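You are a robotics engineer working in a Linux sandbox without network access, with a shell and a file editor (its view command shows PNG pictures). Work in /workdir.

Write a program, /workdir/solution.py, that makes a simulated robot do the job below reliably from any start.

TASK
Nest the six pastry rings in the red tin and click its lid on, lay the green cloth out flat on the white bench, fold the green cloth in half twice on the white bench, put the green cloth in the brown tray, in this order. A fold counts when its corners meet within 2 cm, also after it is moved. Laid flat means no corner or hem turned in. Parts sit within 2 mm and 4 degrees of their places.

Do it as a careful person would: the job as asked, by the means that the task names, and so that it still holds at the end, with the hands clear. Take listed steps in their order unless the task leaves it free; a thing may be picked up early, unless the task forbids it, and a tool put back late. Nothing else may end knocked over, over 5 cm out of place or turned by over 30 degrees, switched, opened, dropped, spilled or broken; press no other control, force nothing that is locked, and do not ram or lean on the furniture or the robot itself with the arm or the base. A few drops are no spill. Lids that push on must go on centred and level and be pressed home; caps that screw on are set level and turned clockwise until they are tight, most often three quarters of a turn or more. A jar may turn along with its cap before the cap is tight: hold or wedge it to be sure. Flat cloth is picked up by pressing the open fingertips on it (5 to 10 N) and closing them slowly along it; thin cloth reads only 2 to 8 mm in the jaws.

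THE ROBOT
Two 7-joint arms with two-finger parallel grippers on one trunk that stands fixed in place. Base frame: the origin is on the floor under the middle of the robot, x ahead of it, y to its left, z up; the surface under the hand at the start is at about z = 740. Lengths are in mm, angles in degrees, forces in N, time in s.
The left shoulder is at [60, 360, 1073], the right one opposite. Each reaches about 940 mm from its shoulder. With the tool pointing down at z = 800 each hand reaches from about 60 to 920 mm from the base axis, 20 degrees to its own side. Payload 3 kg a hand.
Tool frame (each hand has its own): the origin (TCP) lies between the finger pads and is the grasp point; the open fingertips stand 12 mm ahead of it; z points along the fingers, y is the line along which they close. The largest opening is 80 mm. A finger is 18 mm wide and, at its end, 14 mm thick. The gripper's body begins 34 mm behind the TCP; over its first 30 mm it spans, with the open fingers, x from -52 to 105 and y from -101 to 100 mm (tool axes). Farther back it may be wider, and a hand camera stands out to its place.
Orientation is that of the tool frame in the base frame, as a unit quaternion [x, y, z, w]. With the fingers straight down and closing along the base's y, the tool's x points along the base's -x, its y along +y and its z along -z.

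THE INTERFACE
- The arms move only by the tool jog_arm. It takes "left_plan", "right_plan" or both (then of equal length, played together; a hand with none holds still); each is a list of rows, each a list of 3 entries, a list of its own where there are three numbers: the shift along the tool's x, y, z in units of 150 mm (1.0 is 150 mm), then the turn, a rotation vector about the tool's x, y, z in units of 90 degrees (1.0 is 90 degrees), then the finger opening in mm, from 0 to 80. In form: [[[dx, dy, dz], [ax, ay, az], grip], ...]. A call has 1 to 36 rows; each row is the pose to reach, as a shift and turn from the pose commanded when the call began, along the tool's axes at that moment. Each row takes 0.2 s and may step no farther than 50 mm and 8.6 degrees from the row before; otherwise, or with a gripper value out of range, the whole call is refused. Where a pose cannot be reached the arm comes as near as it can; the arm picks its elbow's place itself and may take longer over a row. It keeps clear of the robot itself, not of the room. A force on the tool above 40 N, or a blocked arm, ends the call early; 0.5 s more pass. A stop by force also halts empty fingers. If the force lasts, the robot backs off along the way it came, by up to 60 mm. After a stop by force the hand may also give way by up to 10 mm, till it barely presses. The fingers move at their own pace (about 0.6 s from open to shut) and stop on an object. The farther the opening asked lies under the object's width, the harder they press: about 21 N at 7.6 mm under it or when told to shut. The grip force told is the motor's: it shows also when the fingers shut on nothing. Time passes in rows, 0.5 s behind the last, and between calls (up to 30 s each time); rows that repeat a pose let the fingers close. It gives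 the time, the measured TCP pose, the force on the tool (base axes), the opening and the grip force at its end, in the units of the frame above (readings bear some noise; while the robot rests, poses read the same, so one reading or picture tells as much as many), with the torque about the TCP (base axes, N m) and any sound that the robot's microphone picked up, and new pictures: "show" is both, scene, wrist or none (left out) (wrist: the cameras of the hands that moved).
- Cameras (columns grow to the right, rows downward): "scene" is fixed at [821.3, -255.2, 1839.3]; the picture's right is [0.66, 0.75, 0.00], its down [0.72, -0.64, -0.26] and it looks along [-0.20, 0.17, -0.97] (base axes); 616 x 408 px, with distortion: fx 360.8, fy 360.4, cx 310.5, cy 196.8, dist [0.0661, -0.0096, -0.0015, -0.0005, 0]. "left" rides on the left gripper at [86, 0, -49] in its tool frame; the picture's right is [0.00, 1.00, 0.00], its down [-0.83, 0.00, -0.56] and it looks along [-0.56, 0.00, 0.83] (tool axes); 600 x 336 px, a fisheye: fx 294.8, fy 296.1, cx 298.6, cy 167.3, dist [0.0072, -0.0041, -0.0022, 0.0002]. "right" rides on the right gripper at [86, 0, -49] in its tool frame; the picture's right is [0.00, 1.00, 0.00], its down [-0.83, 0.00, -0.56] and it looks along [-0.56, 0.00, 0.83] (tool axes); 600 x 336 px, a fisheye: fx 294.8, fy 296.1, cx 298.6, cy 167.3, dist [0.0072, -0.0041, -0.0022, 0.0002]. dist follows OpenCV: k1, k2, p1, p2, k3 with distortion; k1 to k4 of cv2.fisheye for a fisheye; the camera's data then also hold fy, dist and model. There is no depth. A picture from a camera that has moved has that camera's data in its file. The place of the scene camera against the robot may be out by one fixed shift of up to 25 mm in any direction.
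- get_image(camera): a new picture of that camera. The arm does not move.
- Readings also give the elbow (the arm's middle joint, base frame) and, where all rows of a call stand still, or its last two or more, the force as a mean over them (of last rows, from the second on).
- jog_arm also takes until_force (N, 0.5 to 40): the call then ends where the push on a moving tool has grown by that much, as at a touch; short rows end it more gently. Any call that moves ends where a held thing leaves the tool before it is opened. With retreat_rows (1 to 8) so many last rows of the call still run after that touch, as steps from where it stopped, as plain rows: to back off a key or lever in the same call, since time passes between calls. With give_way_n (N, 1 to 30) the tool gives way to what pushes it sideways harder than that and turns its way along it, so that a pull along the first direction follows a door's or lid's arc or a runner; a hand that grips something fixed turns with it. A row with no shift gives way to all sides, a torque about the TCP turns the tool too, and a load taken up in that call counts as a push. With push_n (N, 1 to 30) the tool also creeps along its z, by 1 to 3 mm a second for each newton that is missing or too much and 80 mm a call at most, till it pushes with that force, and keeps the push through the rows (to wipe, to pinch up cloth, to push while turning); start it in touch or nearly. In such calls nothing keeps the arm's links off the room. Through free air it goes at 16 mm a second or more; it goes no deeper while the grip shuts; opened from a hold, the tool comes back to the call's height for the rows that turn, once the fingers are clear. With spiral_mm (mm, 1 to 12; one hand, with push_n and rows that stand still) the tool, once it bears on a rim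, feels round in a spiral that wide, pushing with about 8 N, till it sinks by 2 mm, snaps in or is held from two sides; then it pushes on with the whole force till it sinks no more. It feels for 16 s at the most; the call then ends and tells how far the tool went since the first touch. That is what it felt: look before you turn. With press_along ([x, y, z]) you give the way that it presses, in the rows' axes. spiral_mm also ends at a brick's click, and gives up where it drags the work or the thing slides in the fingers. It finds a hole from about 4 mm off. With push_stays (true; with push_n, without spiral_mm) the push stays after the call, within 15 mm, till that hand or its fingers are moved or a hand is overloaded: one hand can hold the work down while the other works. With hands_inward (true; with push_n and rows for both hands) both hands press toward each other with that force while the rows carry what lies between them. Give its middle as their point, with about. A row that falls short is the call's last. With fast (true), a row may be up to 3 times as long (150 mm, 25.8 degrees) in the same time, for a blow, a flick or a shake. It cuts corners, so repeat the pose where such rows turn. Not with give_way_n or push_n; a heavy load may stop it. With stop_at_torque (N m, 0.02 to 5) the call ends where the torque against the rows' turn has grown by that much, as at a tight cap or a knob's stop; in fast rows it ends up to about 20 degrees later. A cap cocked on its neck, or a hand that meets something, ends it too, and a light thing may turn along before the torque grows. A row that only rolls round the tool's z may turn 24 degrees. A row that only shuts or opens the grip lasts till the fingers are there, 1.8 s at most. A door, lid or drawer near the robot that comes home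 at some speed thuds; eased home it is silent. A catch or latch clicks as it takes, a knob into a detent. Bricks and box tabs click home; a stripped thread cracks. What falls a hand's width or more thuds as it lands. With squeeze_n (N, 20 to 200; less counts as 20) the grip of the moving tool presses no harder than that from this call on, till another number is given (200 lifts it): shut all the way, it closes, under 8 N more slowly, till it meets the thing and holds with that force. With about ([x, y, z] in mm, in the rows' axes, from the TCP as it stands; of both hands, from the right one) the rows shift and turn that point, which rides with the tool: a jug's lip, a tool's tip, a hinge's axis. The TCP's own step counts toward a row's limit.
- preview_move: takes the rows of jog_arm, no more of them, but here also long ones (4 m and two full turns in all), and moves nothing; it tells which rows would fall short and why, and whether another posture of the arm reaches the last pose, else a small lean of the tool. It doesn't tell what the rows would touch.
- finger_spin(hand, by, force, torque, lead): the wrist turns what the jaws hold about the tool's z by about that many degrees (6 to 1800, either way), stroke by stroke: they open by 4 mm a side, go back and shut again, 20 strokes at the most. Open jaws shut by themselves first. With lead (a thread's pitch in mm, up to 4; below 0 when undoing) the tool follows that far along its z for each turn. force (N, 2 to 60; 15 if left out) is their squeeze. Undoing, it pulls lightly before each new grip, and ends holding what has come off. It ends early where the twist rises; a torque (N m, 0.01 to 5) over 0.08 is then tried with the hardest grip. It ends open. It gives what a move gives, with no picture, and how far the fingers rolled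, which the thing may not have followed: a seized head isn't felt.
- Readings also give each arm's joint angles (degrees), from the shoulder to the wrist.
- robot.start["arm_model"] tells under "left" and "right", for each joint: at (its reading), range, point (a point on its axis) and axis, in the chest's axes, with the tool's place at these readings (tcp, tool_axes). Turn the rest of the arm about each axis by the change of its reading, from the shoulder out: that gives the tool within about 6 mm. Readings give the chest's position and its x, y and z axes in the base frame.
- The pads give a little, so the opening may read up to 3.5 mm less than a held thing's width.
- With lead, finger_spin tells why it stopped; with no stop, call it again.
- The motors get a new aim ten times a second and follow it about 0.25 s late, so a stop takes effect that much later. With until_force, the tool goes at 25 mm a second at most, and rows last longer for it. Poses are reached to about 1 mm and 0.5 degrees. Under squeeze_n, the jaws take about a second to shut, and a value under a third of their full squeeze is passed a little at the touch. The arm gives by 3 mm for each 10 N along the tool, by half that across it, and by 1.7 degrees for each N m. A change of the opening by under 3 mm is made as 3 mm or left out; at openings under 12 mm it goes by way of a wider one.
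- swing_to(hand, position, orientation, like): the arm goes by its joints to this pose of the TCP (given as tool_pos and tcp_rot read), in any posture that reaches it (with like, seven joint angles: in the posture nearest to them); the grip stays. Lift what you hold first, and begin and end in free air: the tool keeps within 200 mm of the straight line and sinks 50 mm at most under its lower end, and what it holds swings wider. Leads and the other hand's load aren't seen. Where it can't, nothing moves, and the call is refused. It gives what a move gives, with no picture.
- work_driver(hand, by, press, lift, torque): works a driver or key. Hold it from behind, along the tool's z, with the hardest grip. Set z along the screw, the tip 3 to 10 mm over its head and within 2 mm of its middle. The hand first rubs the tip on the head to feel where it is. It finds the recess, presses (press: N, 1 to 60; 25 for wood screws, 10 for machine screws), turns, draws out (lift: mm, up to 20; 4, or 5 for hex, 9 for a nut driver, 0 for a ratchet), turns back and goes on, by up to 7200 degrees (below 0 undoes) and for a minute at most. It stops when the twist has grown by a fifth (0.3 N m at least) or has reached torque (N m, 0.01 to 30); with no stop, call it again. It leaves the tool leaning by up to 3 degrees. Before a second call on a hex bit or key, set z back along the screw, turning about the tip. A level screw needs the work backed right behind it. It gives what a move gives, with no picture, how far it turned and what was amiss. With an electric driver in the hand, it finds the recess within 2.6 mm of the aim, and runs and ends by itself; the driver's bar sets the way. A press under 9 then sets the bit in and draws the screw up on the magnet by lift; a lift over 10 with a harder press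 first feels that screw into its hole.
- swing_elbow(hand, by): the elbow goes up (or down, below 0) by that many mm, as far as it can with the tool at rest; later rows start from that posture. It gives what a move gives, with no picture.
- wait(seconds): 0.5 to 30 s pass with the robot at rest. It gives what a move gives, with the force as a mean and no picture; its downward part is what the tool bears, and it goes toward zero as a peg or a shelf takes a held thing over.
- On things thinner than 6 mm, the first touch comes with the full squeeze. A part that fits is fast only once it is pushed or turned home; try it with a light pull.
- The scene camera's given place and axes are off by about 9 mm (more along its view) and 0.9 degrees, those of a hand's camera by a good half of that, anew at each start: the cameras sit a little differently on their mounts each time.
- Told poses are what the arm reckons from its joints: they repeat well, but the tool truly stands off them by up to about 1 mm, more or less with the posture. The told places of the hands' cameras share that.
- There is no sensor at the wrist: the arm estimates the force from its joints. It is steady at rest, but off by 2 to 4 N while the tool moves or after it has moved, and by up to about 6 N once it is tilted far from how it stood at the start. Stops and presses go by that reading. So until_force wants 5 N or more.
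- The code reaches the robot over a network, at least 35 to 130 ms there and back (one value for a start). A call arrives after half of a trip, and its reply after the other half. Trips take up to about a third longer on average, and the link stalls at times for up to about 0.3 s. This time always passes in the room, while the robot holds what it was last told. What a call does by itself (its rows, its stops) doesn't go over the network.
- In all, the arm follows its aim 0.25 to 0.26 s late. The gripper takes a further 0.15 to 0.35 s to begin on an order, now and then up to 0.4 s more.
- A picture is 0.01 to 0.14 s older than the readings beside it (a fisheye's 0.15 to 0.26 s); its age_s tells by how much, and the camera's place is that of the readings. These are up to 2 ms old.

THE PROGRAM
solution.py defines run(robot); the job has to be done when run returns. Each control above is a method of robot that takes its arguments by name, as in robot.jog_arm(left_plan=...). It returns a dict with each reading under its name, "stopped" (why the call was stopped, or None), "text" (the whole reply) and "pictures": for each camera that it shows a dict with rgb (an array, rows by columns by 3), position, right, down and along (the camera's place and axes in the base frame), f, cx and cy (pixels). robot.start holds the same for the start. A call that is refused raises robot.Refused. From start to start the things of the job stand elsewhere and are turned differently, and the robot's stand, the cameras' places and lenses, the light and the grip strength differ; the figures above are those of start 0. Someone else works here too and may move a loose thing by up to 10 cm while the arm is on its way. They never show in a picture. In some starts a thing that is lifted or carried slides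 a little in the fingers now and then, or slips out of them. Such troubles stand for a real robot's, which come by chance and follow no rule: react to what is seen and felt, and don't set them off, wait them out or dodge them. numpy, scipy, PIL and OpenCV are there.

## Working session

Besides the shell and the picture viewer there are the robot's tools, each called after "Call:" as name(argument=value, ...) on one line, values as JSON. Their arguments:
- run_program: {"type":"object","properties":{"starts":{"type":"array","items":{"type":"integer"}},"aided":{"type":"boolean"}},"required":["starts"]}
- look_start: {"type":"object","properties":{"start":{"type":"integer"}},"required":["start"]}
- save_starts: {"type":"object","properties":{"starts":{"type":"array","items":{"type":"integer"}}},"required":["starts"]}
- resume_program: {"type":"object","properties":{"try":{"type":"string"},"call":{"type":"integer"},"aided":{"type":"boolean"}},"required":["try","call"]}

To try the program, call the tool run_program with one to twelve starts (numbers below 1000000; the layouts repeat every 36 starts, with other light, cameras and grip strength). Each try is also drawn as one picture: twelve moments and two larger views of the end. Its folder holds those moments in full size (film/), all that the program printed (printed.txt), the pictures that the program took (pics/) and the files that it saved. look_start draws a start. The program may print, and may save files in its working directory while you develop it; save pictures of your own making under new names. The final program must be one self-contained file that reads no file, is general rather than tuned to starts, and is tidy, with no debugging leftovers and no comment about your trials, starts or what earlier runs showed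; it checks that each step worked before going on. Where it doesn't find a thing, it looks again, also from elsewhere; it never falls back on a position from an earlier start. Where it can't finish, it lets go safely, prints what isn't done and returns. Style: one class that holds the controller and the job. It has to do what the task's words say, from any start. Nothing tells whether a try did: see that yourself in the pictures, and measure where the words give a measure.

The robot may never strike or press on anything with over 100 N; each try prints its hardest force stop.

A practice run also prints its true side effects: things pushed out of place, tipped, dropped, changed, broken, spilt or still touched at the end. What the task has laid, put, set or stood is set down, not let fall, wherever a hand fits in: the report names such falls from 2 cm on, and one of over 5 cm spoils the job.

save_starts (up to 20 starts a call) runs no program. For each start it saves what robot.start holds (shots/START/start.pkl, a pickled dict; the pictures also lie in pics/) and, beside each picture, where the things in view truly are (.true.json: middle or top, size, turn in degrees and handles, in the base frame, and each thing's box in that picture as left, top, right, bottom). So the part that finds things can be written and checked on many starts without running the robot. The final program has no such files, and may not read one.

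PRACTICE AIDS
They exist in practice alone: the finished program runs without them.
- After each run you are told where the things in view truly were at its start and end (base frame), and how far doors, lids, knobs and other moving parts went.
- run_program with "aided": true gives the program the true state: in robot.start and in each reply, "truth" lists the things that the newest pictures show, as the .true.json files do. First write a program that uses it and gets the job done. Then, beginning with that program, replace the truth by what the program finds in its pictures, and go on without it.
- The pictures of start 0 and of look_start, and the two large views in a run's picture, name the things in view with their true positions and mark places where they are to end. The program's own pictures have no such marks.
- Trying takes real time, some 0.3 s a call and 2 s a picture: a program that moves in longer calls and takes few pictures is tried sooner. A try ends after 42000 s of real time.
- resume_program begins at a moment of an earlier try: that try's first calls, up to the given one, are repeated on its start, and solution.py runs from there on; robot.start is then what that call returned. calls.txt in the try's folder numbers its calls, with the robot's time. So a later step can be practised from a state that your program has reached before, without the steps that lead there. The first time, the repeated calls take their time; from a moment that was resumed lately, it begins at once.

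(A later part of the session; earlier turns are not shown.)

View /workdir/view/a.png

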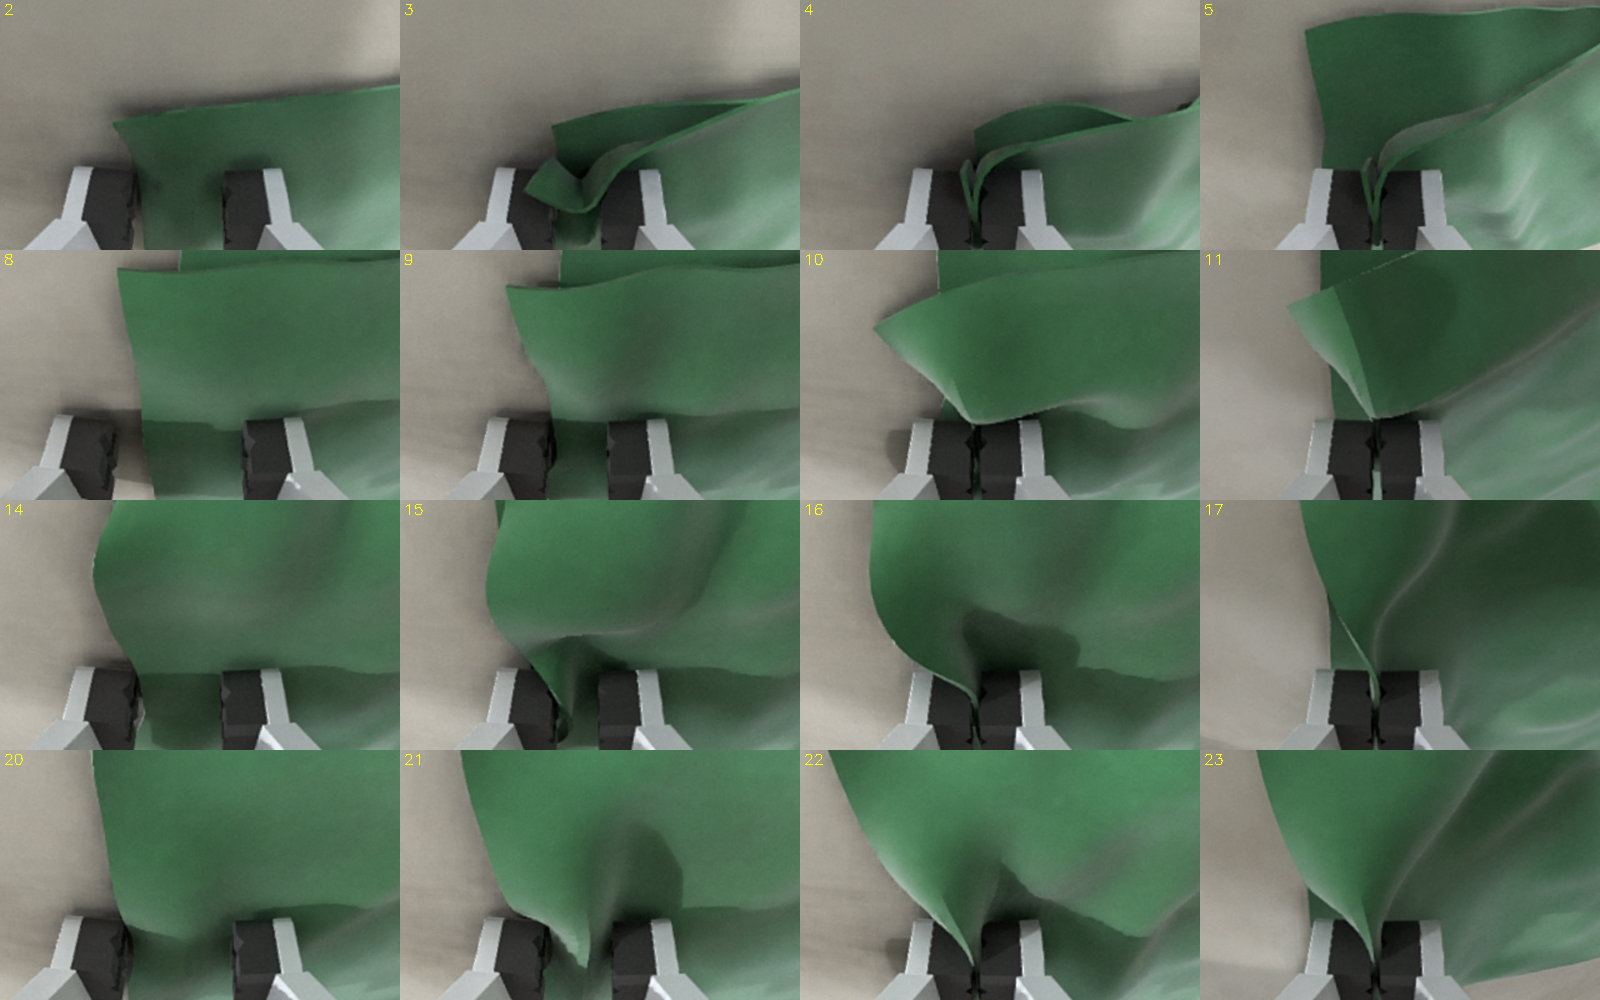

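```bash
cd /workdir && wc -l src/*.py dev/*.py
```

```text
   439 src/10_head.py
   212 src/20_cloth_vision.py
   167 src/30_control.py
   429 src/40_rings.py
    88 src/50_room.py
   308 src/60_cloth.py
    72 src/70_fold.py
    61 dev/base.py
    17 dev/bite.py
    22 dev/c1.py
    24 dev/c2.py
    61 dev/c3.py
    32 dev/c4.py
    59 dev/cd.py
    14 dev/cl.py
    45 dev/dev.py
    23 dev/e1.py
    28 dev/e2.py
    13 dev/e3.py
    10 dev/e4.py
    29 dev/kin.py
    16 dev/off.py
    15 dev/p1.py
     2 dev/r4.py
    12 dev/t1.py
    25 dev/t10.py
    15 dev/t11.py
    26 dev/t12.py
    29 dev/t2.py
    39 dev/t3.py
    22 dev/t4.py
    16 dev/t5.py
    25 dev/t6.py
    20 dev/t7.py
    11 dev/t8.py
    23 dev/t9.py
  2449 total
```

```bash
cd /workdir && cat src/10_head.py src/20_cloth_vision.py
```

```text
"""Nest the pastry rings, close the tin, then spread, fold and stow the cloth.

Lengths are in mm and angles in degrees, in the robot's base frame.  A pose is
[x, y, z, yaw, tilt, roll]: all angles zero is the tool pointing down with its
camera on the robot's side, and a positive tilt raises the camera's side.
"""
from collections import namedtuple
from itertools import permutations
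from types import SimpleNamespace

import cv2
import numpy as np
from scipy.ndimage import gaussian_filter1d, minimum_filter1d
from scipy.optimize import least_squares
from scipy.spatial.transform import Rotation

LEFT, RIGHT = "left", "right"
HANDS = (LEFT, RIGHT)
SIDE = {LEFT: 1, RIGHT: -1}
OTHER = {LEFT: RIGHT, RIGHT: LEFT}
DOWN = np.diag([-1.0, 1.0, -1.0])
UP = np.array([0.0, 0.0, 1.0])

BENCH_Z = 740.0
TIP = 12.0                  # fingertips ahead of the TCP
CAMERA = np.array([86.0, 0.0, -49.0])       # a hand's camera, in its tool frame
TILTS = (0, 10, 19, 27)     # a leaning hand reaches farther
TIN_FLOOR = 3.0
LID_SEAT = 10.0             # the closed lid's lower edge above the bench
KNOB_TOP = 49.0
KNOB = 22.0
SAFE_Z = 880.0              # a hand at this height clears all that lies on the bench

LENGTH, BREADTH = 500.0, 350.0      # of the cloth
DIAGONAL = float(np.hypot(LENGTH, BREADTH))
PRESS_Z = BENCH_Z + TIP     # the TCP when the fingertips touch the bench
PINCH_OPENING = 46.0
CORNER_DEPTH = 34.0         # how far from its tip a corner is pinched
HEM_DEPTH = 16.0            # how far from the hem an edge is pinched
FLAP = 29.0                 # how much of the hem is turned up between the fingers in a scoop
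FLAP_INSET = {LEFT: 24.0, RIGHT: 32.0}      # how far from the side edges that is done
LEAST_GAP = 1.4             # between fingers that hold cloth
TRAY = (320.0, 250.0)
TRAY_FLOOR_Z, TRAY_RIM_Z = BENCH_Z + 4, BENCH_Z + 30

CELL = 2.0                  # maps of the bench: rows along x, columns along y
MAP_ORIGIN = np.array([150.0, -760.0])
MAP_SHAPE = (460, 720)

# Hue range and least saturation of each colour, after white balance.
COLOURS = {
    "teal": (168, 205, 0.25), "pink": (322, 352, 0.22), "orange": (11, 29, 0.42),
    "yellow": (33, 58, 0.30), "green": (95, 134, 0.20), "purple": (245, 290, 0.20),
    "red": (350, 370, 0.36), "brown": (0, 34, 0.19), "cloth": (115, 166, 0.17),
}
# Colour, radius and height of the round things; for the tin, of its red band.
ROUND = {
    "teal": ("teal", 11.4, 30.0), "pink": ("pink", 14.8, 30.0),
    "orange": ("orange", 18.3, 30.0), "yellow": ("yellow", 21.8, 30.0),
    "green": ("green", 25.3, 30.0), "purple": ("purple", 28.8, 30.0),
    "lid": ("red", 36.4, 28.4), "tin": ("red", 36.1, 10.3),
}
RINGS = ("teal", "pink", "orange", "yellow", "green", "purple")

# Both hands at once: their middle, the heading of the line from the right hand to the left,
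# their distance, how far each is turned toward the other, how far each leans toward its camera,
# and how far both lean about the line.
Pair = namedtuple("Pair", "x y z line span toe splay pitch", defaults=(90.0, 0.0, 0.0))

class Failed(Exception):
    """A step of the job could not be done."""


# ---------------------------------------------------------------- geometry

def unit(v):
    v = np.asarray(v, float)
    return v / np.maximum(np.linalg.norm(v, axis=-1, keepdims=True), 1e-9)


def heading(v):
    return float(np.degrees(np.arctan2(v[1], v[0])))


def direction(angle):
    return np.array([np.cos(np.radians(angle)), np.sin(np.radians(angle))])


def across(v):
    """The plane vector v turned a quarter turn to the left."""
    return np.array([-v[1], v[0]])


def wrap(angle, period=360.0):
    return (angle + period / 2) % period - period / 2


def pose_at(xy, z, yaw=0.0, tilt=0.0, roll=0.0):
    return np.array([xy[0], xy[1], z, yaw, tilt, roll], float)


def raised(pose, z):
    return np.r_[pose[:2], z, pose[3:]]


def shifted(pose, by):
    return pose + np.r_[by, np.zeros(6 - len(by))]


def tool_axes(pose):
    """The tool's axes in the base frame, as columns."""
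    (sa, sb, sc), (ca, cb, cc) = np.sin(np.radians(pose[3:])), np.cos(np.radians(pose[3:]))
    return np.array([[ca * cb, ca * sb * sc - sa * cc, ca * sb * cc + sa * sc],
                     [sa * cb, sa * sb * sc + ca * cc, sa * sb * cc - ca * sc],
                     [-sb, cb * sc, cb * cc]]) @ DOWN


def turned(pose, pivot, angle):
    """A pose leaned by an angle about a level axis through its TCP."""
    turn = Rotation.from_rotvec(np.r_[pivot, 0.0] * angle, degrees=True).as_matrix()
    yaw, tilt, roll = Rotation.from_matrix(turn @ tool_axes(pose) @ DOWN).as_euler("ZYX", degrees=True)
    return np.r_[pose[:3], pose[3] + wrap(yaw - pose[3]), tilt, roll]


def underside(pose):
    """The height of the lowest corner of the gripper's body."""
    body = np.array([[x, y, -34.0] for x in (-52, 105) for y in (-100, 100)])
    return pose[2] + (body @ tool_axes(pose)[2]).min()


# ---------------------------------------------------------------- pictures

def lens_angle(shot, theta):
    k, t2 = shot.dist, theta * theta
    return theta * (1 + t2 * (k[0] + t2 * (k[1] + t2 * (k[2] + t2 * k[3]))))


def project(shot, points):
    """Pixels at which a hand camera sees points."""
    local = (np.asarray(points, float) - shot.eye) @ shot.axes.T
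    radial = np.maximum(np.hypot(local[..., 0], local[..., 1]), 1e-9)
    scale = lens_angle(shot, np.minimum(np.arctan2(radial, local[..., 2]), 1.6)) / radial
    return local[..., :2] * scale[..., None] * shot.focal + shot.centre


def unproject(shot, pixels, z):
    """Where the rays through pixels meet the level z."""
    plane = (np.asarray(pixels, float) - shot.centre) / shot.focal
    seen = np.maximum(np.linalg.norm(plane, axis=-1), 1e-9)
    theta = seen
    for _ in range(4):
        theta = theta + seen - lens_angle(shot, theta)
    rays = np.concatenate([plane * (np.sin(theta) / seen)[..., None],
                           np.cos(theta)[..., None]], axis=-1) @ shot.axes
    return shot.eye + rays * ((z - shot.eye[2]) / np.minimum(rays[..., 2:], -1e-3))


def sample(image, pixels, outside=0.0):
    """An image's values at pixels, interpolated."""
    flat = np.asarray(pixels, np.float32).reshape(-1, 2)
    rows = np.resize(flat, (-(-len(flat) // 512), 512, 2))
    values = cv2.remap(image, rows, None, cv2.INTER_LINEAR,
                       borderMode=cv2.BORDER_CONSTANT, borderValue=outside)
    return values.ravel()[:len(flat)].reshape(np.shape(pixels)[:-1])


def correct_mount(shot, offset):
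    """Applies a calibration: the mount's shift and turn, and how far blur moves an edge."""
    shot.eye = shot.told_eye + offset[:3] @ shot.told_axes
    shot.axes = Rotation.from_rotvec(offset[3:6], degrees=True).as_matrix() @ shot.told_axes
    shot.fringe = offset[6]


def bench_tint(rgb):
    """The colour cast of a picture that shows mostly bench."""
    pixels = rgb[20:240:4, 60:-60:4].reshape(-1, 3).astype(np.float32) + 1
    pixels = pixels[pixels.mean(axis=1) > np.percentile(pixels.mean(axis=1), 55)]
    return np.median(pixels / pixels.mean(axis=1, keepdims=True), axis=0)


def make_shot(picture, hand, pose, gap, tint, offset):
    """A hand camera's picture, white-balanced, with its geometry and blind spots."""
    rgb = cv2.GaussianBlur(picture["rgb"].astype(np.float32), (0, 0), 0.7) / tint
    hsv = cv2.cvtColor((rgb / 255).astype(np.float32), cv2.COLOR_RGB2HSV)
    light = (picture["rgb"] / (255 * tint)).astype(np.float32) ** 2.2
    shot = SimpleNamespace(
        purity=cv2.GaussianBlur(np.ptp(light, axis=2), (0, 0), 0.7) * 400,
        hand=hand, pose=pose, hue=hsv[..., 0], saturation=hsv[..., 1],
        chroma=np.ptp(rgb, axis=2).astype(np.float32), grey=rgb.mean(axis=2).astype(np.float32),
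        told_eye=np.array(picture["position"], float),
        told_axes=np.array([picture["right"], picture["down"], picture["along"]], float),
        focal=np.array([picture["f"], picture["fy"]]), dist=picture["dist"],
        centre=np.array([picture["cx"], picture["cy"]]), masks={}, lookups={})
    correct_mount(shot, offset)
    blind = np.zeros(shot.hue.shape, np.uint8)
    for side in (-1, 1):
        finger = np.array([[x, side * (gap / 2 + y), z] for x in (-11, 11)
                           for y, z in ((0, 13), (15, 13), (0, -14), (20, -6), (42, -34))])
        hull = cv2.convexHull(project(shot, pose[:3] + finger @ tool_axes(pose).T).astype(np.int32))
        cv2.fillConvexPoly(blind, hull, 1)
    blind = cv2.dilate(blind, np.ones((3, 3), np.uint8), iterations=5 if offset.any() else 16)
    rows, columns = np.indices(blind.shape)
    blind[np.hypot(columns - shot.centre[0], rows - shot.centre[1]) > 305] = 1
    shot.visible = (1 - blind).astype(np.float32)
    return shot


def colour_mask(shot, colour):
    if colour not in shot.masks:
        low, high, saturation = COLOURS[colour]
        mask = ((shot.hue - low) % 360 < high - low) & (shot.saturation > saturation)
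        shot.masks[colour] = (mask & (shot.chroma > 5)).astype(np.float32)
    return shot.masks[colour]


def to_cells(xy):
    """Map pixels (column, row) of places on the bench."""
    return ((np.asarray(xy)[..., :2] - MAP_ORIGIN) / CELL)[..., ::-1]


def to_bench(cells):
    return np.asarray(cells, float)[..., ::-1] * CELL + MAP_ORIGIN


def map_of(shot, image, z=BENCH_Z + 2):
    """An image of a shot, laid out on the bench's map."""
    if z not in shot.lookups:
        xy = to_bench(np.indices(MAP_SHAPE)[::-1].transpose(1, 2, 0))
        shot.lookups[z] = project(shot, np.dstack([xy, np.full(MAP_SHAPE, z)])).astype(np.float32)
    return cv2.remap(image, shot.lookups[z], None, cv2.INTER_LINEAR)


def disc(size):
    return cv2.getStructuringElement(cv2.MORPH_ELLIPSE, (size, size))


# ---------------------------------------------------------------- round things

def label(name):
    return name + " ring" if name in RINGS else name


def width(name):
    """How wide a thing is where it is held."""
    return KNOB if name == "lid" else 2 * ROUND[name][1]


def hold_height(name):
    """The TCP above the foot of a held thing."""
    return 47.0 if name == "lid" else 32.0


def close_views(grasp):
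    """Poses above a grasp, to either side, from which the camera sees the thing's wall well."""
    axes = tool_axes(grasp)
    behind = np.linalg.norm((axes @ CAMERA)[:2])
    aside = np.sqrt(max(0.0, (84 + 1.2 * grasp[4]) ** 2 - behind ** 2))
    return [shifted(grasp, side * axes[:, 1] + 48 * UP) for side in {-aside, aside}]


def sight(shot, point):
    """The level direction in which a camera sees a point."""
    return unit((point - shot.eye) * [1, 1, 0])


def cross_bearings(shots, readings, point=None):
    """A vector, and the error along the line of sight that its readings in several shots share."""
    sights = [sight(shot, readings[0] if point is None else point) for shot in shots]
    terms = np.vstack([np.c_[np.eye(3), along] for along in sights])
    solution = np.linalg.lstsq(terms, np.ravel(readings), rcond=None)[0]
    return np.r_[solution[:2], readings[0][2]], solution[3]


def outline(shot, name, foot, axis=UP):
    """Points on a round thing's silhouette, from its foot, and their normals in the picture."""
    _, radius, height = ROUND[name]
    first = unit(np.cross(axis, [0.3, 1.0, 0.7]))
    angles = np.linspace(0, 2 * np.pi, 64, endpoint=False)[:, None]
    radial = np.cos(angles) * first + np.sin(angles) * np.cross(axis, first)
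    view = shot.eye - foot
    along = view @ axis
    facing = radial @ view > radius
    on_foot = facing if along > 0 else ~facing
    on_top = ~facing if along > height else facing
    if 0 < along <= height:
        on_foot = on_top = facing
    if name == "tin":
        on_top = np.zeros_like(facing)
    nested = name in RINGS and abs(foot[2] - BENCH_Z - TIN_FLOOR) < 1e-6
    if nested:                              # the tin hides the lower part of the wall
        on_foot = np.zeros_like(facing)
    points = [radial[on_foot] * radius, radial[on_top] * radius + axis * height]
    tangents = [np.cross(axis, radial[on_foot]), np.cross(axis, radial[on_top])]
    level = view - along * axis
    if np.linalg.norm(level) > radius + 1:
        cosine = radius / np.linalg.norm(level)
        steps = np.arange(17.5 if nested else 2.5, height - 1, 3.0)[:, None]
        for side in (-1, 1):
            edge = cosine * unit(level) + side * np.sqrt(1 - cosine ** 2) * np.cross(axis, unit(level))
            points.append(edge * radius + steps * axis)
            tangents.append(np.tile(axis, (len(steps), 1)))
    points, tangents = np.vstack(points), np.vstack(tangents)
    pixels = project(shot, foot + points)
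    normals = unit(project(shot, foot + points + 0.2 * tangents) - pixels)[:, ::-1] * [1, -1]
    outward = pixels - project(shot, foot + axis * height / 2)
    return points, normals * np.sign((normals * outward).sum(axis=1))[:, None]


def find_edges(shot, name, foot, axis=UP, reach=4.0):
    """Pairs a thing's silhouette with the edges of its colour in the picture."""
    points, normals = outline(shot, name, foot, axis)
    if len(points) < 8:
        return SimpleNamespace(points=points[:0], normals=normals[:0], pixels=normals[:0], seen=0)
    pixels = project(shot, foot + points)
    steps = np.arange(-reach - 3, reach + 3.1, 0.5)
    lines = pixels[:, None] + steps[:, None] * normals[:, None]
    seen = sample(shot.visible, lines[:, [len(steps) // 2 - 6, len(steps) // 2 + 6]]).min(axis=1) > 0.9
    total = np.cumsum(sample(colour_mask(shot, ROUND[name][0]), lines), axis=1)
    drop = (2 * total[:, 4:-4] - total[:, :-8] - total[:, 8:]) / 4
    best = np.argmax(drop - 0.02 * np.abs(steps[4:-4]), axis=1)
    rows = np.arange(len(points))
    chroma = sample(shot.purity, lines)
    window = np.clip(best[:, None] + np.arange(-1, 9), 0, len(steps) - 2)
    fall = np.maximum(chroma[rows[:, None], window] - chroma[rows[:, None], window + 1], 0) ** 2
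    shift = ((steps[window] + 0.25) * fall).sum(axis=1) / np.maximum(fall.sum(axis=1), 1e-6)
    found = pixels + shift[:, None] * normals
    good = seen & (drop[rows, best] > 0.5) & (fall.sum(axis=1) > 0.02) & (sample(shot.visible, found) > 0.9)
    return SimpleNamespace(points=points[good], normals=normals[good], pixels=found[good],
                           seen=int(seen.sum()))


def edge_errors(shot, edges, foot, turn=None):
    points = edges.points if turn is None else edges.points @ turn.T
    return ((project(shot, foot + points) - edges.pixels) * edges.normals).sum(axis=1) + shot.fringe


def fit_round(shot, name, foot, shifts=np.eye(3)[:2], axis=UP, hinges=(), reaches=(6, 3, 2)):
    """Fits a round thing's silhouette; it may shift along `shifts` and turn about `hinges`."""
    foot, count = np.array(foot, float), len(shifts)
    hinges = np.reshape(hinges, (-1, 3))
    # The last unknown swells the silhouette: light and shade move a colour's edge a little.
    stiffness = np.r_[np.full(count + len(hinges), 0.03), 4.0 if count == 3 or name == "tin" else 0.8]
< truncated lines 343-362 >
..., name, z=BENCH_Z):
    """Fits of an upright round thing at the patches of its colour, the best first."""
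    colour, radius, height = ROUND[name]
    mask = colour_mask(shot, colour)
    patches = cv2.dilate((mask * shot.visible).astype(np.uint8), np.ones((3, 3), np.uint8))
    _, _, stats, centres = cv2.connectedComponentsWithStats(patches)
    span = np.linspace(-1, 1, 21) * (radius + 15)
    grid = np.stack(np.meshgrid(span, span, [0.0]), axis=-1).reshape(-1, 3)
    fits = []
    for index in 1 + np.argsort(-stats[1:, cv2.CC_STAT_AREA])[:5]:
        guess = np.r_[unproject(shot, centres[index], z + height / 2)[:2], z]
        if stats[index, cv2.CC_STAT_AREA] < 30 or np.linalg.norm(guess - shot.eye) > 850:
            continue
        points, normals = outline(shot, name, guess)
        if len(points) < 8:
            continue
        pixels = project(shot, guess + grid[:, None] + points[::2])
        margin = max(1.2, 0.6 * (span[1] - span[0]) * shot.focal[0] / np.linalg.norm(guess - shot.eye))
        score = (sample(mask, pixels - margin * normals[::2])
                 * (1 - sample(mask, pixels + margin * normals[::2], 1.0))).sum(axis=1)
        fit = fit_round(shot, name, guess + grid[np.argmax(score)], reaches=(3 * margin + 2, 3, 2))
        if name == "tin" and sample(mask, project(shot, fit.foot + 20 * UP)) > 0.5:
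            continue
        if fit.match > 0.45:
            fits.append(fit)
    return sorted(fits, key=lambda fit: -fit.match)


def detect_lying(shot, name):
    """The best fit of a ring that lies on its side, or None."""
    colour, radius, height = ROUND[name]
    mask = (colour_mask(shot, colour) * shot.visible).astype(np.uint8)
    _, _, stats, centres = cv2.connectedComponentsWithStats(cv2.dilate(mask, np.ones((5, 5), np.uint8)))
    fits = []
    for index in 1 + np.argsort(-stats[1:, cv2.CC_STAT_AREA])[:2]:
        middle = unproject(shot, centres[index], BENCH_Z + radius)
        if stats[index, cv2.CC_STAT_AREA] > 80 and np.linalg.norm(middle - shot.eye) < 600:
            for angle in range(0, 180, 20):
                axis = np.r_[direction(angle), 0.0]
                fits.append(fit_round(shot, name, middle - axis * height / 2, axis=axis, hinges=[UP],
                                      reaches=(12, 6, 3, 2)))
    return max((fit for fit in fits if fit.match > 0.65), key=lambda fit: fit.match, default=None)


def hide_round(shot, name, foot, axis):
    """Marks what a round thing covers in a picture as not visible."""
    hull = cv2.convexHull(project(shot, foot + outline(shot, name, foot, axis)[0]).astype(np.int32))
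    cv2.fillConvexPoly(shot.visible, hull, 0.0)
    cv2.polylines(shot.visible, [hull], True, 0.0, 5)


def adjust_mounts(shots, places, offsets):
    """Refines the cameras' mounts and the things' places together, from many views."""
    names, hands = list(places), sorted({shot.hand for shot in shots})
    prior = np.tile([0.1] * 3 + [1.0] * 4, len(hands))
    x = np.r_[np.ravel([offsets[hand] for hand in hands]), np.ravel([places[n][:2] for n in names])]

    def unpack(x):
        mounts = dict(zip(hands, x[:len(prior)].reshape(-1, 7)))
        for shot in shots:
            correct_mount(shot, mounts[shot.hand])
        return mounts, {n: np.r_[xy, BENCH_Z] for n, xy in zip(names, x[len(prior):].reshape(-1, 2))}

    def errors(x):
        feet = unpack(x)[1]
        return np.concatenate([edge_errors(shot, edges, feet[name]) for shot, name, edges in pairs]
                              + [prior * x[:len(prior)], 0.01 * (x - first)])

    for slack in (25, 6):
        feet, pairs, first = unpack(x)[1], [], x.copy()
        for shot in shots:
            for name in names:
                fit = fit_round(shot, name, feet[name], reaches=(12, 4, 2))
                if fit.match > 0.6 and name != "tin" and np.linalg.norm(fit.foot - feet[name]) < slack:
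                    pairs.append((shot, name, find_edges(shot, name, fit.foot, reach=2)))
        result = least_squares(errors, x, loss="soft_l1", f_scale=0.5, max_nfev=30, x_scale="jac")
        x = result.x
    return unpack(x)


# ---------------------------------------------------------------- the cloth in pictures

def colour_map(shots, colour, z=BENCH_Z + 2):
    """The map cells that have a colour, and those that are seen at all."""
    seen = sum(map_of(shot, shot.visible, z) for shot in shots)
    coloured = sum(map_of(shot, colour_mask(shot, colour) * shot.visible, z) for shot in shots)
    mask = (coloured > np.maximum(0.5 * seen, 0.3)).astype(np.uint8)
    mask = cv2.morphologyEx(cv2.morphologyEx(mask, cv2.MORPH_OPEN, disc(3)), cv2.MORPH_CLOSE, disc(3))
    return mask, seen > 0.5


def border(mask):
    """The outline, anticlockwise in even steps, of a map's largest patch; None if that is small."""
    contours = cv2.findContours(mask, cv2.RETR_EXTERNAL, cv2.CHAIN_APPROX_NONE)[0]
    contour = max(contours, key=cv2.contourArea, default=None)
    if contour is None or cv2.contourArea(contour) * CELL ** 2 < 4000:
        return None
    points = to_bench(contour[:, 0])
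    points = gaussian_filter1d(points, 1.2, axis=0, mode="wrap")
    if area(points) < 0:
        points = points[::-1]
    closed = np.vstack([points, points[:1]])
    run = np.r_[0, np.cumsum(np.linalg.norm(np.diff(closed, axis=0), axis=1))]
    steps = np.arange(0, run[-1] - 1, CELL)
    points = np.c_[np.interp(steps, run, closed[:, 0]), np.interp(steps, run, closed[:, 1])]
    tangents = unit(np.roll(points, -2, axis=0) - np.roll(points, 2, axis=0))
    return points + 0.45 * CELL * tangents[:, ::-1] * [1, -1]


def cross(a, b):
    return a[..., 0] * b[..., 1] - a[..., 1] * b[..., 0]


def area(points):
    return cross(points, np.roll(points, -1, axis=0)).sum() / 2


def fit_line(points):
    """A point on the line through these points, and its direction from the first to the last."""
    middle = points.mean(axis=0)
    along = np.linalg.svd(points - middle)[2][0]
    return middle, along * np.sign((points[-1] - points[0]) @ along)


def meet(first, second):
    """Where two lines cross."""
    return first[0] + first[1] * cross(second[0] - first[0], second[1]) / cross(first[1], second[1])


def find_corners(points):
    """The jutting corners of an outline."""
    ahead, behind = (unit(np.roll(points, -step, axis=0) - points) for step in (14, -14))
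    angles = np.degrees(np.arctan2(cross(ahead, behind), (ahead * behind).sum(axis=1))) % 360
    corners = []
    for index in np.flatnonzero((angles < 135) & (angles == minimum_filter1d(angles, 29, mode="wrap"))):
        sides = [np.take(points, index + way * np.arange(3, 22), axis=0, mode="wrap") for way in (1, -1)]
        lines = [fit_line(side) for side in sides]
        angle = np.degrees(np.arccos(np.clip(lines[0][1] @ lines[1][1], -1, 1)))
        apex = meet(*lines) if 25 < angle < 150 else points[index]
        blunt = float(np.linalg.norm(apex - points[index]))
        rough = max(np.abs(cross(side - line[0], line[1])).max() for side, line in zip(sides, lines))
        corners.append(SimpleNamespace(
            tip=apex if blunt < 5 else points[index], angle=angle, blunt=blunt,
            inward=unit(ahead[index] + behind[index]), flaw=blunt + rough + abs(angle - 90) / 4))
    return corners


def nearest(points, places):
    """The points of an outline that are nearest to some places."""
    return points[np.linalg.norm(points - np.asarray(places)[..., None, :], axis=-1).argmin(axis=-1)]


def depth_in(points, xy):
    """How far a place lies inside an outline; below 0, outside."""
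    return cv2.pointPolygonTest(points.astype(np.float32), (float(xy[0]), float(xy[1])), True)


def fit_rectangle(points, snap=24.0):
    """The four straight sides that fit an outline; its corners go anticlockwise, a long side first.

    Where the outline has a sharp corner close by, that is taken.
    """
    box = cv2.boxPoints(cv2.minAreaRect(points.astype(np.float32))).astype(float)
    box = box if area(box) > 0 else box[::-1]
    box = np.roll(box, -int(np.linalg.norm(box[1] - box[0]) < np.linalg.norm(box[2] - box[1])), axis=0)
    lines = [fit_line(nearest(points, np.linspace(a, b, 40)[3:-3])) for a, b in zip(box, np.roll(box, -1, axis=0))]
    corners = box
    if all(cross(lines[i - 1][1], lines[i][1]) > 0.8 for i in range(4)):
        corners = np.array([meet(lines[i - 1], lines[i]) for i in range(4)])
    sharp = [corner for corner in find_corners(points) if abs(corner.angle - 90) < 20 and corner.blunt < 7]
    matches = [[corner.tip for corner in sharp if np.linalg.norm(corner.tip - xy) < snap] for xy in corners]
    corners = np.array([tips[0] if tips else xy for tips, xy in zip(matches, corners)])
    sides = np.roll(corners, -1, axis=0) - corners
    return SimpleNamespace(
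        corners=corners, middle=corners.mean(axis=0), axis=wrap(heading(sides[0] - sides[2]), 180),
        lengths=np.linalg.norm(sides[::2], axis=1), breadths=np.linalg.norm(sides[1::2], axis=1),
        rough=max(abs(depth_in(corners, xy)) for xy in points[::3]), sharp=all(matches),
        blunt=np.linalg.norm(nearest(points, corners) - corners, axis=1).max())


def measures(rectangle, length, breadth, under, over):
    """Whether an outline is a clean rectangle whose sides are this long, within a margin."""
    errors = np.r_[rectangle.lengths - length, rectangle.breadths - breadth]
    return -under < errors.min() and errors.max() < over and rectangle.rough < 14 and rectangle.blunt < 20


def lies_flat(points):
    """Whether an outline is that of the whole cloth, with no corner or hem turned in."""
    rectangle = fit_rectangle(points)
    return (area(points) > 0.94 * LENGTH * BREADTH and measures(rectangle, LENGTH, BREADTH, 28, 20)
            and rectangle.breadths.min() > BREADTH - 14 and rectangle.sharp)


def ahead(pair, distance, z):
    """A pair shifted forward, square to its line, and set at a height."""
    x, y = np.array(pair[:2]) + distance * direction(pair.line - 90)
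    return pair._replace(x=x, y=y, z=z)


def hem_pair(left, right):
    """The pair that holds up the flaps at two corners of a cloth that lies ahead of them."""
    along = unit(left - right)
    left, right = left - FLAP_INSET[LEFT] * along, right + FLAP_INSET[RIGHT] * along
    hem = Pair(*(left + right) / 2, 0.0, 90 + wrap(heading(along) - 90), np.linalg.norm(left - right))
    return ahead(hem, FLAP - 2, PRESS_Z)


def end_pair(points, forward):
    """The pair that holds a rectangle by its rear side, as seen along a heading."""
    corners = fit_rectangle(points).corners
    rear = corners[np.argsort(corners @ direction(forward))[:2]]
    return hem_pair(*rear[np.argsort(rear @ direction(forward - 90))])


def middle_pair(points):
    """The pair that pinches the middles of a rectangle's long sides."""
    corners = fit_rectangle(points).corners
    ends = nearest(points, [corners[:2].mean(axis=0), corners[2:].mean(axis=0)])
    along = unit(corners[:2].sum(axis=0) - corners[2:].sum(axis=0))
    middle = corners.mean(axis=0)
    middle += along * ((ends.mean(axis=0) - middle) @ along)
    return Pair(*middle, PRESS_Z, wrap(heading(along), 180), (ends[0] - ends[1]) @ along - 2 * HEM_DEPTH)


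def long_edges(points):
    """Pairs of corners, the left one first, that may be the ends of one of the cloth's long edges."""
    edges = []
    for left, right in permutations(find_corners(points), 2):
        along = left.tip - right.tip
        if LENGTH - 60 < np.linalg.norm(along) < LENGTH + 20 and abs(heading(along) - 90) < 52:
            beyond = cross(points - right.tip, unit(along))
            way = -np.sign(beyond.mean())           # the side on which the cloth's body is not
            clean, other = sorted((left, right), key=lambda corner: corner.flaw)
            covered = [xy for xy in np.linspace(clean.tip, other.tip, 200) if depth_in(points, xy) > 12]
            edges.append(SimpleNamespace(
                corners={LEFT: left, RIGHT: right}, way=way, flaw=1.5 * clean.flaw + other.flaw,
                overhang=(way * beyond).max(), seam=covered[0] if covered else None,
                along=unit(other.tip - clean.tip), clean=clean))
    return edges


def seam_contrast(shot, start, along):
    """How dark a line a picture shows on the cloth, from near a place on in about this direction."""
    steps, offsets = np.arange(0, 90, 2.0), np.arange(-22, 22.1, 1.0)
    contrasts = []
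    for angle in np.arange(-12, 12.1, 1.5) + heading(along):
        xy = start + steps[:, None, None] * direction(angle) + offsets[:, None] * across(direction(angle))
        pixels = project(shot, np.dstack([xy, np.full(xy.shape[:2], BENCH_Z + 4)]))
        light = np.log(sample(shot.grey, pixels) + 1)
        cloth = sample(colour_mask(shot, "cloth") * shot.visible, pixels) > 0.9
        darkness = (light[:, :-8] + light[:, 8:]) / 2 - light[:, 4:-4]
        contrasts.append((darkness * cloth[:, :-8] * cloth[:, 8:]).mean(axis=0).max())
    return max(contrasts)


def has_moved(shot, points):
    """Whether a picture shows cloth well outside an earlier outline."""
    mask = colour_map([shot], "cloth")[0] & colour_map([shot], "cloth", BENCH_Z + 24)[0]
    around = np.zeros_like(mask)
    cv2.circle(around, tuple(int(v) for v in to_cells(shot.pose)), int(260 / CELL), 1, -1)
    cv2.fillPoly(around, [to_cells(points).astype(np.int32)], 0)
    return cv2.morphologyEx(mask & around, cv2.MORPH_OPEN, disc(7)).sum() * CELL ** 2 > 1200


# ---------------------------------------------------------------- the bench and the tray in pictures

def bench_edge(shots, start, outward):
    """Where the bench ends, going from a place on it in a direction."""
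    steps = np.arange(0, 560, CELL)
    xy = start + steps[:, None, None] * outward + np.arange(-150, 151, 10)[:, None] * across(outward)
    strength = np.zeros(len(steps) - 6)
    for shot in shots:
        pixels = project(shot, np.dstack([xy, np.full(xy.shape[:2], BENCH_Z)]))
        grey, chroma, seen = (sample(image, pixels) for image in (shot.grey, shot.chroma, shot.visible))
        change = (np.abs(grey[6:] - grey[:-6]) + np.abs(chroma[6:] - chroma[:-6])) / (grey[:-6] + 10)
        strength = np.maximum(strength, np.median(change * (seen[6:] * seen[:-6] > 0.9), axis=1))
    return start + steps[np.argmax(strength > min(0.7 * strength.max(), 0.3))] * outward


def detect_tray(shot):
    """The rectangle of the tray's rim, or None."""
    mask = colour_map([shot], "brown", TRAY_RIM_Z)[0]
    _, labels, stats, _ = cv2.connectedComponentsWithStats(cv2.morphologyEx(mask, cv2.MORPH_CLOSE, disc(7)))
    for index in 1 + np.argsort(-stats[1:, cv2.CC_STAT_AREA])[:4]:
        points = border((labels == index).astype(np.uint8))
        if points is not None:
            rectangle = fit_rectangle(points, snap=0)
            if np.abs([rectangle.lengths - TRAY[0], rectangle.breadths - TRAY[1]]).max() < 22:
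                return rectangle
    return None
```

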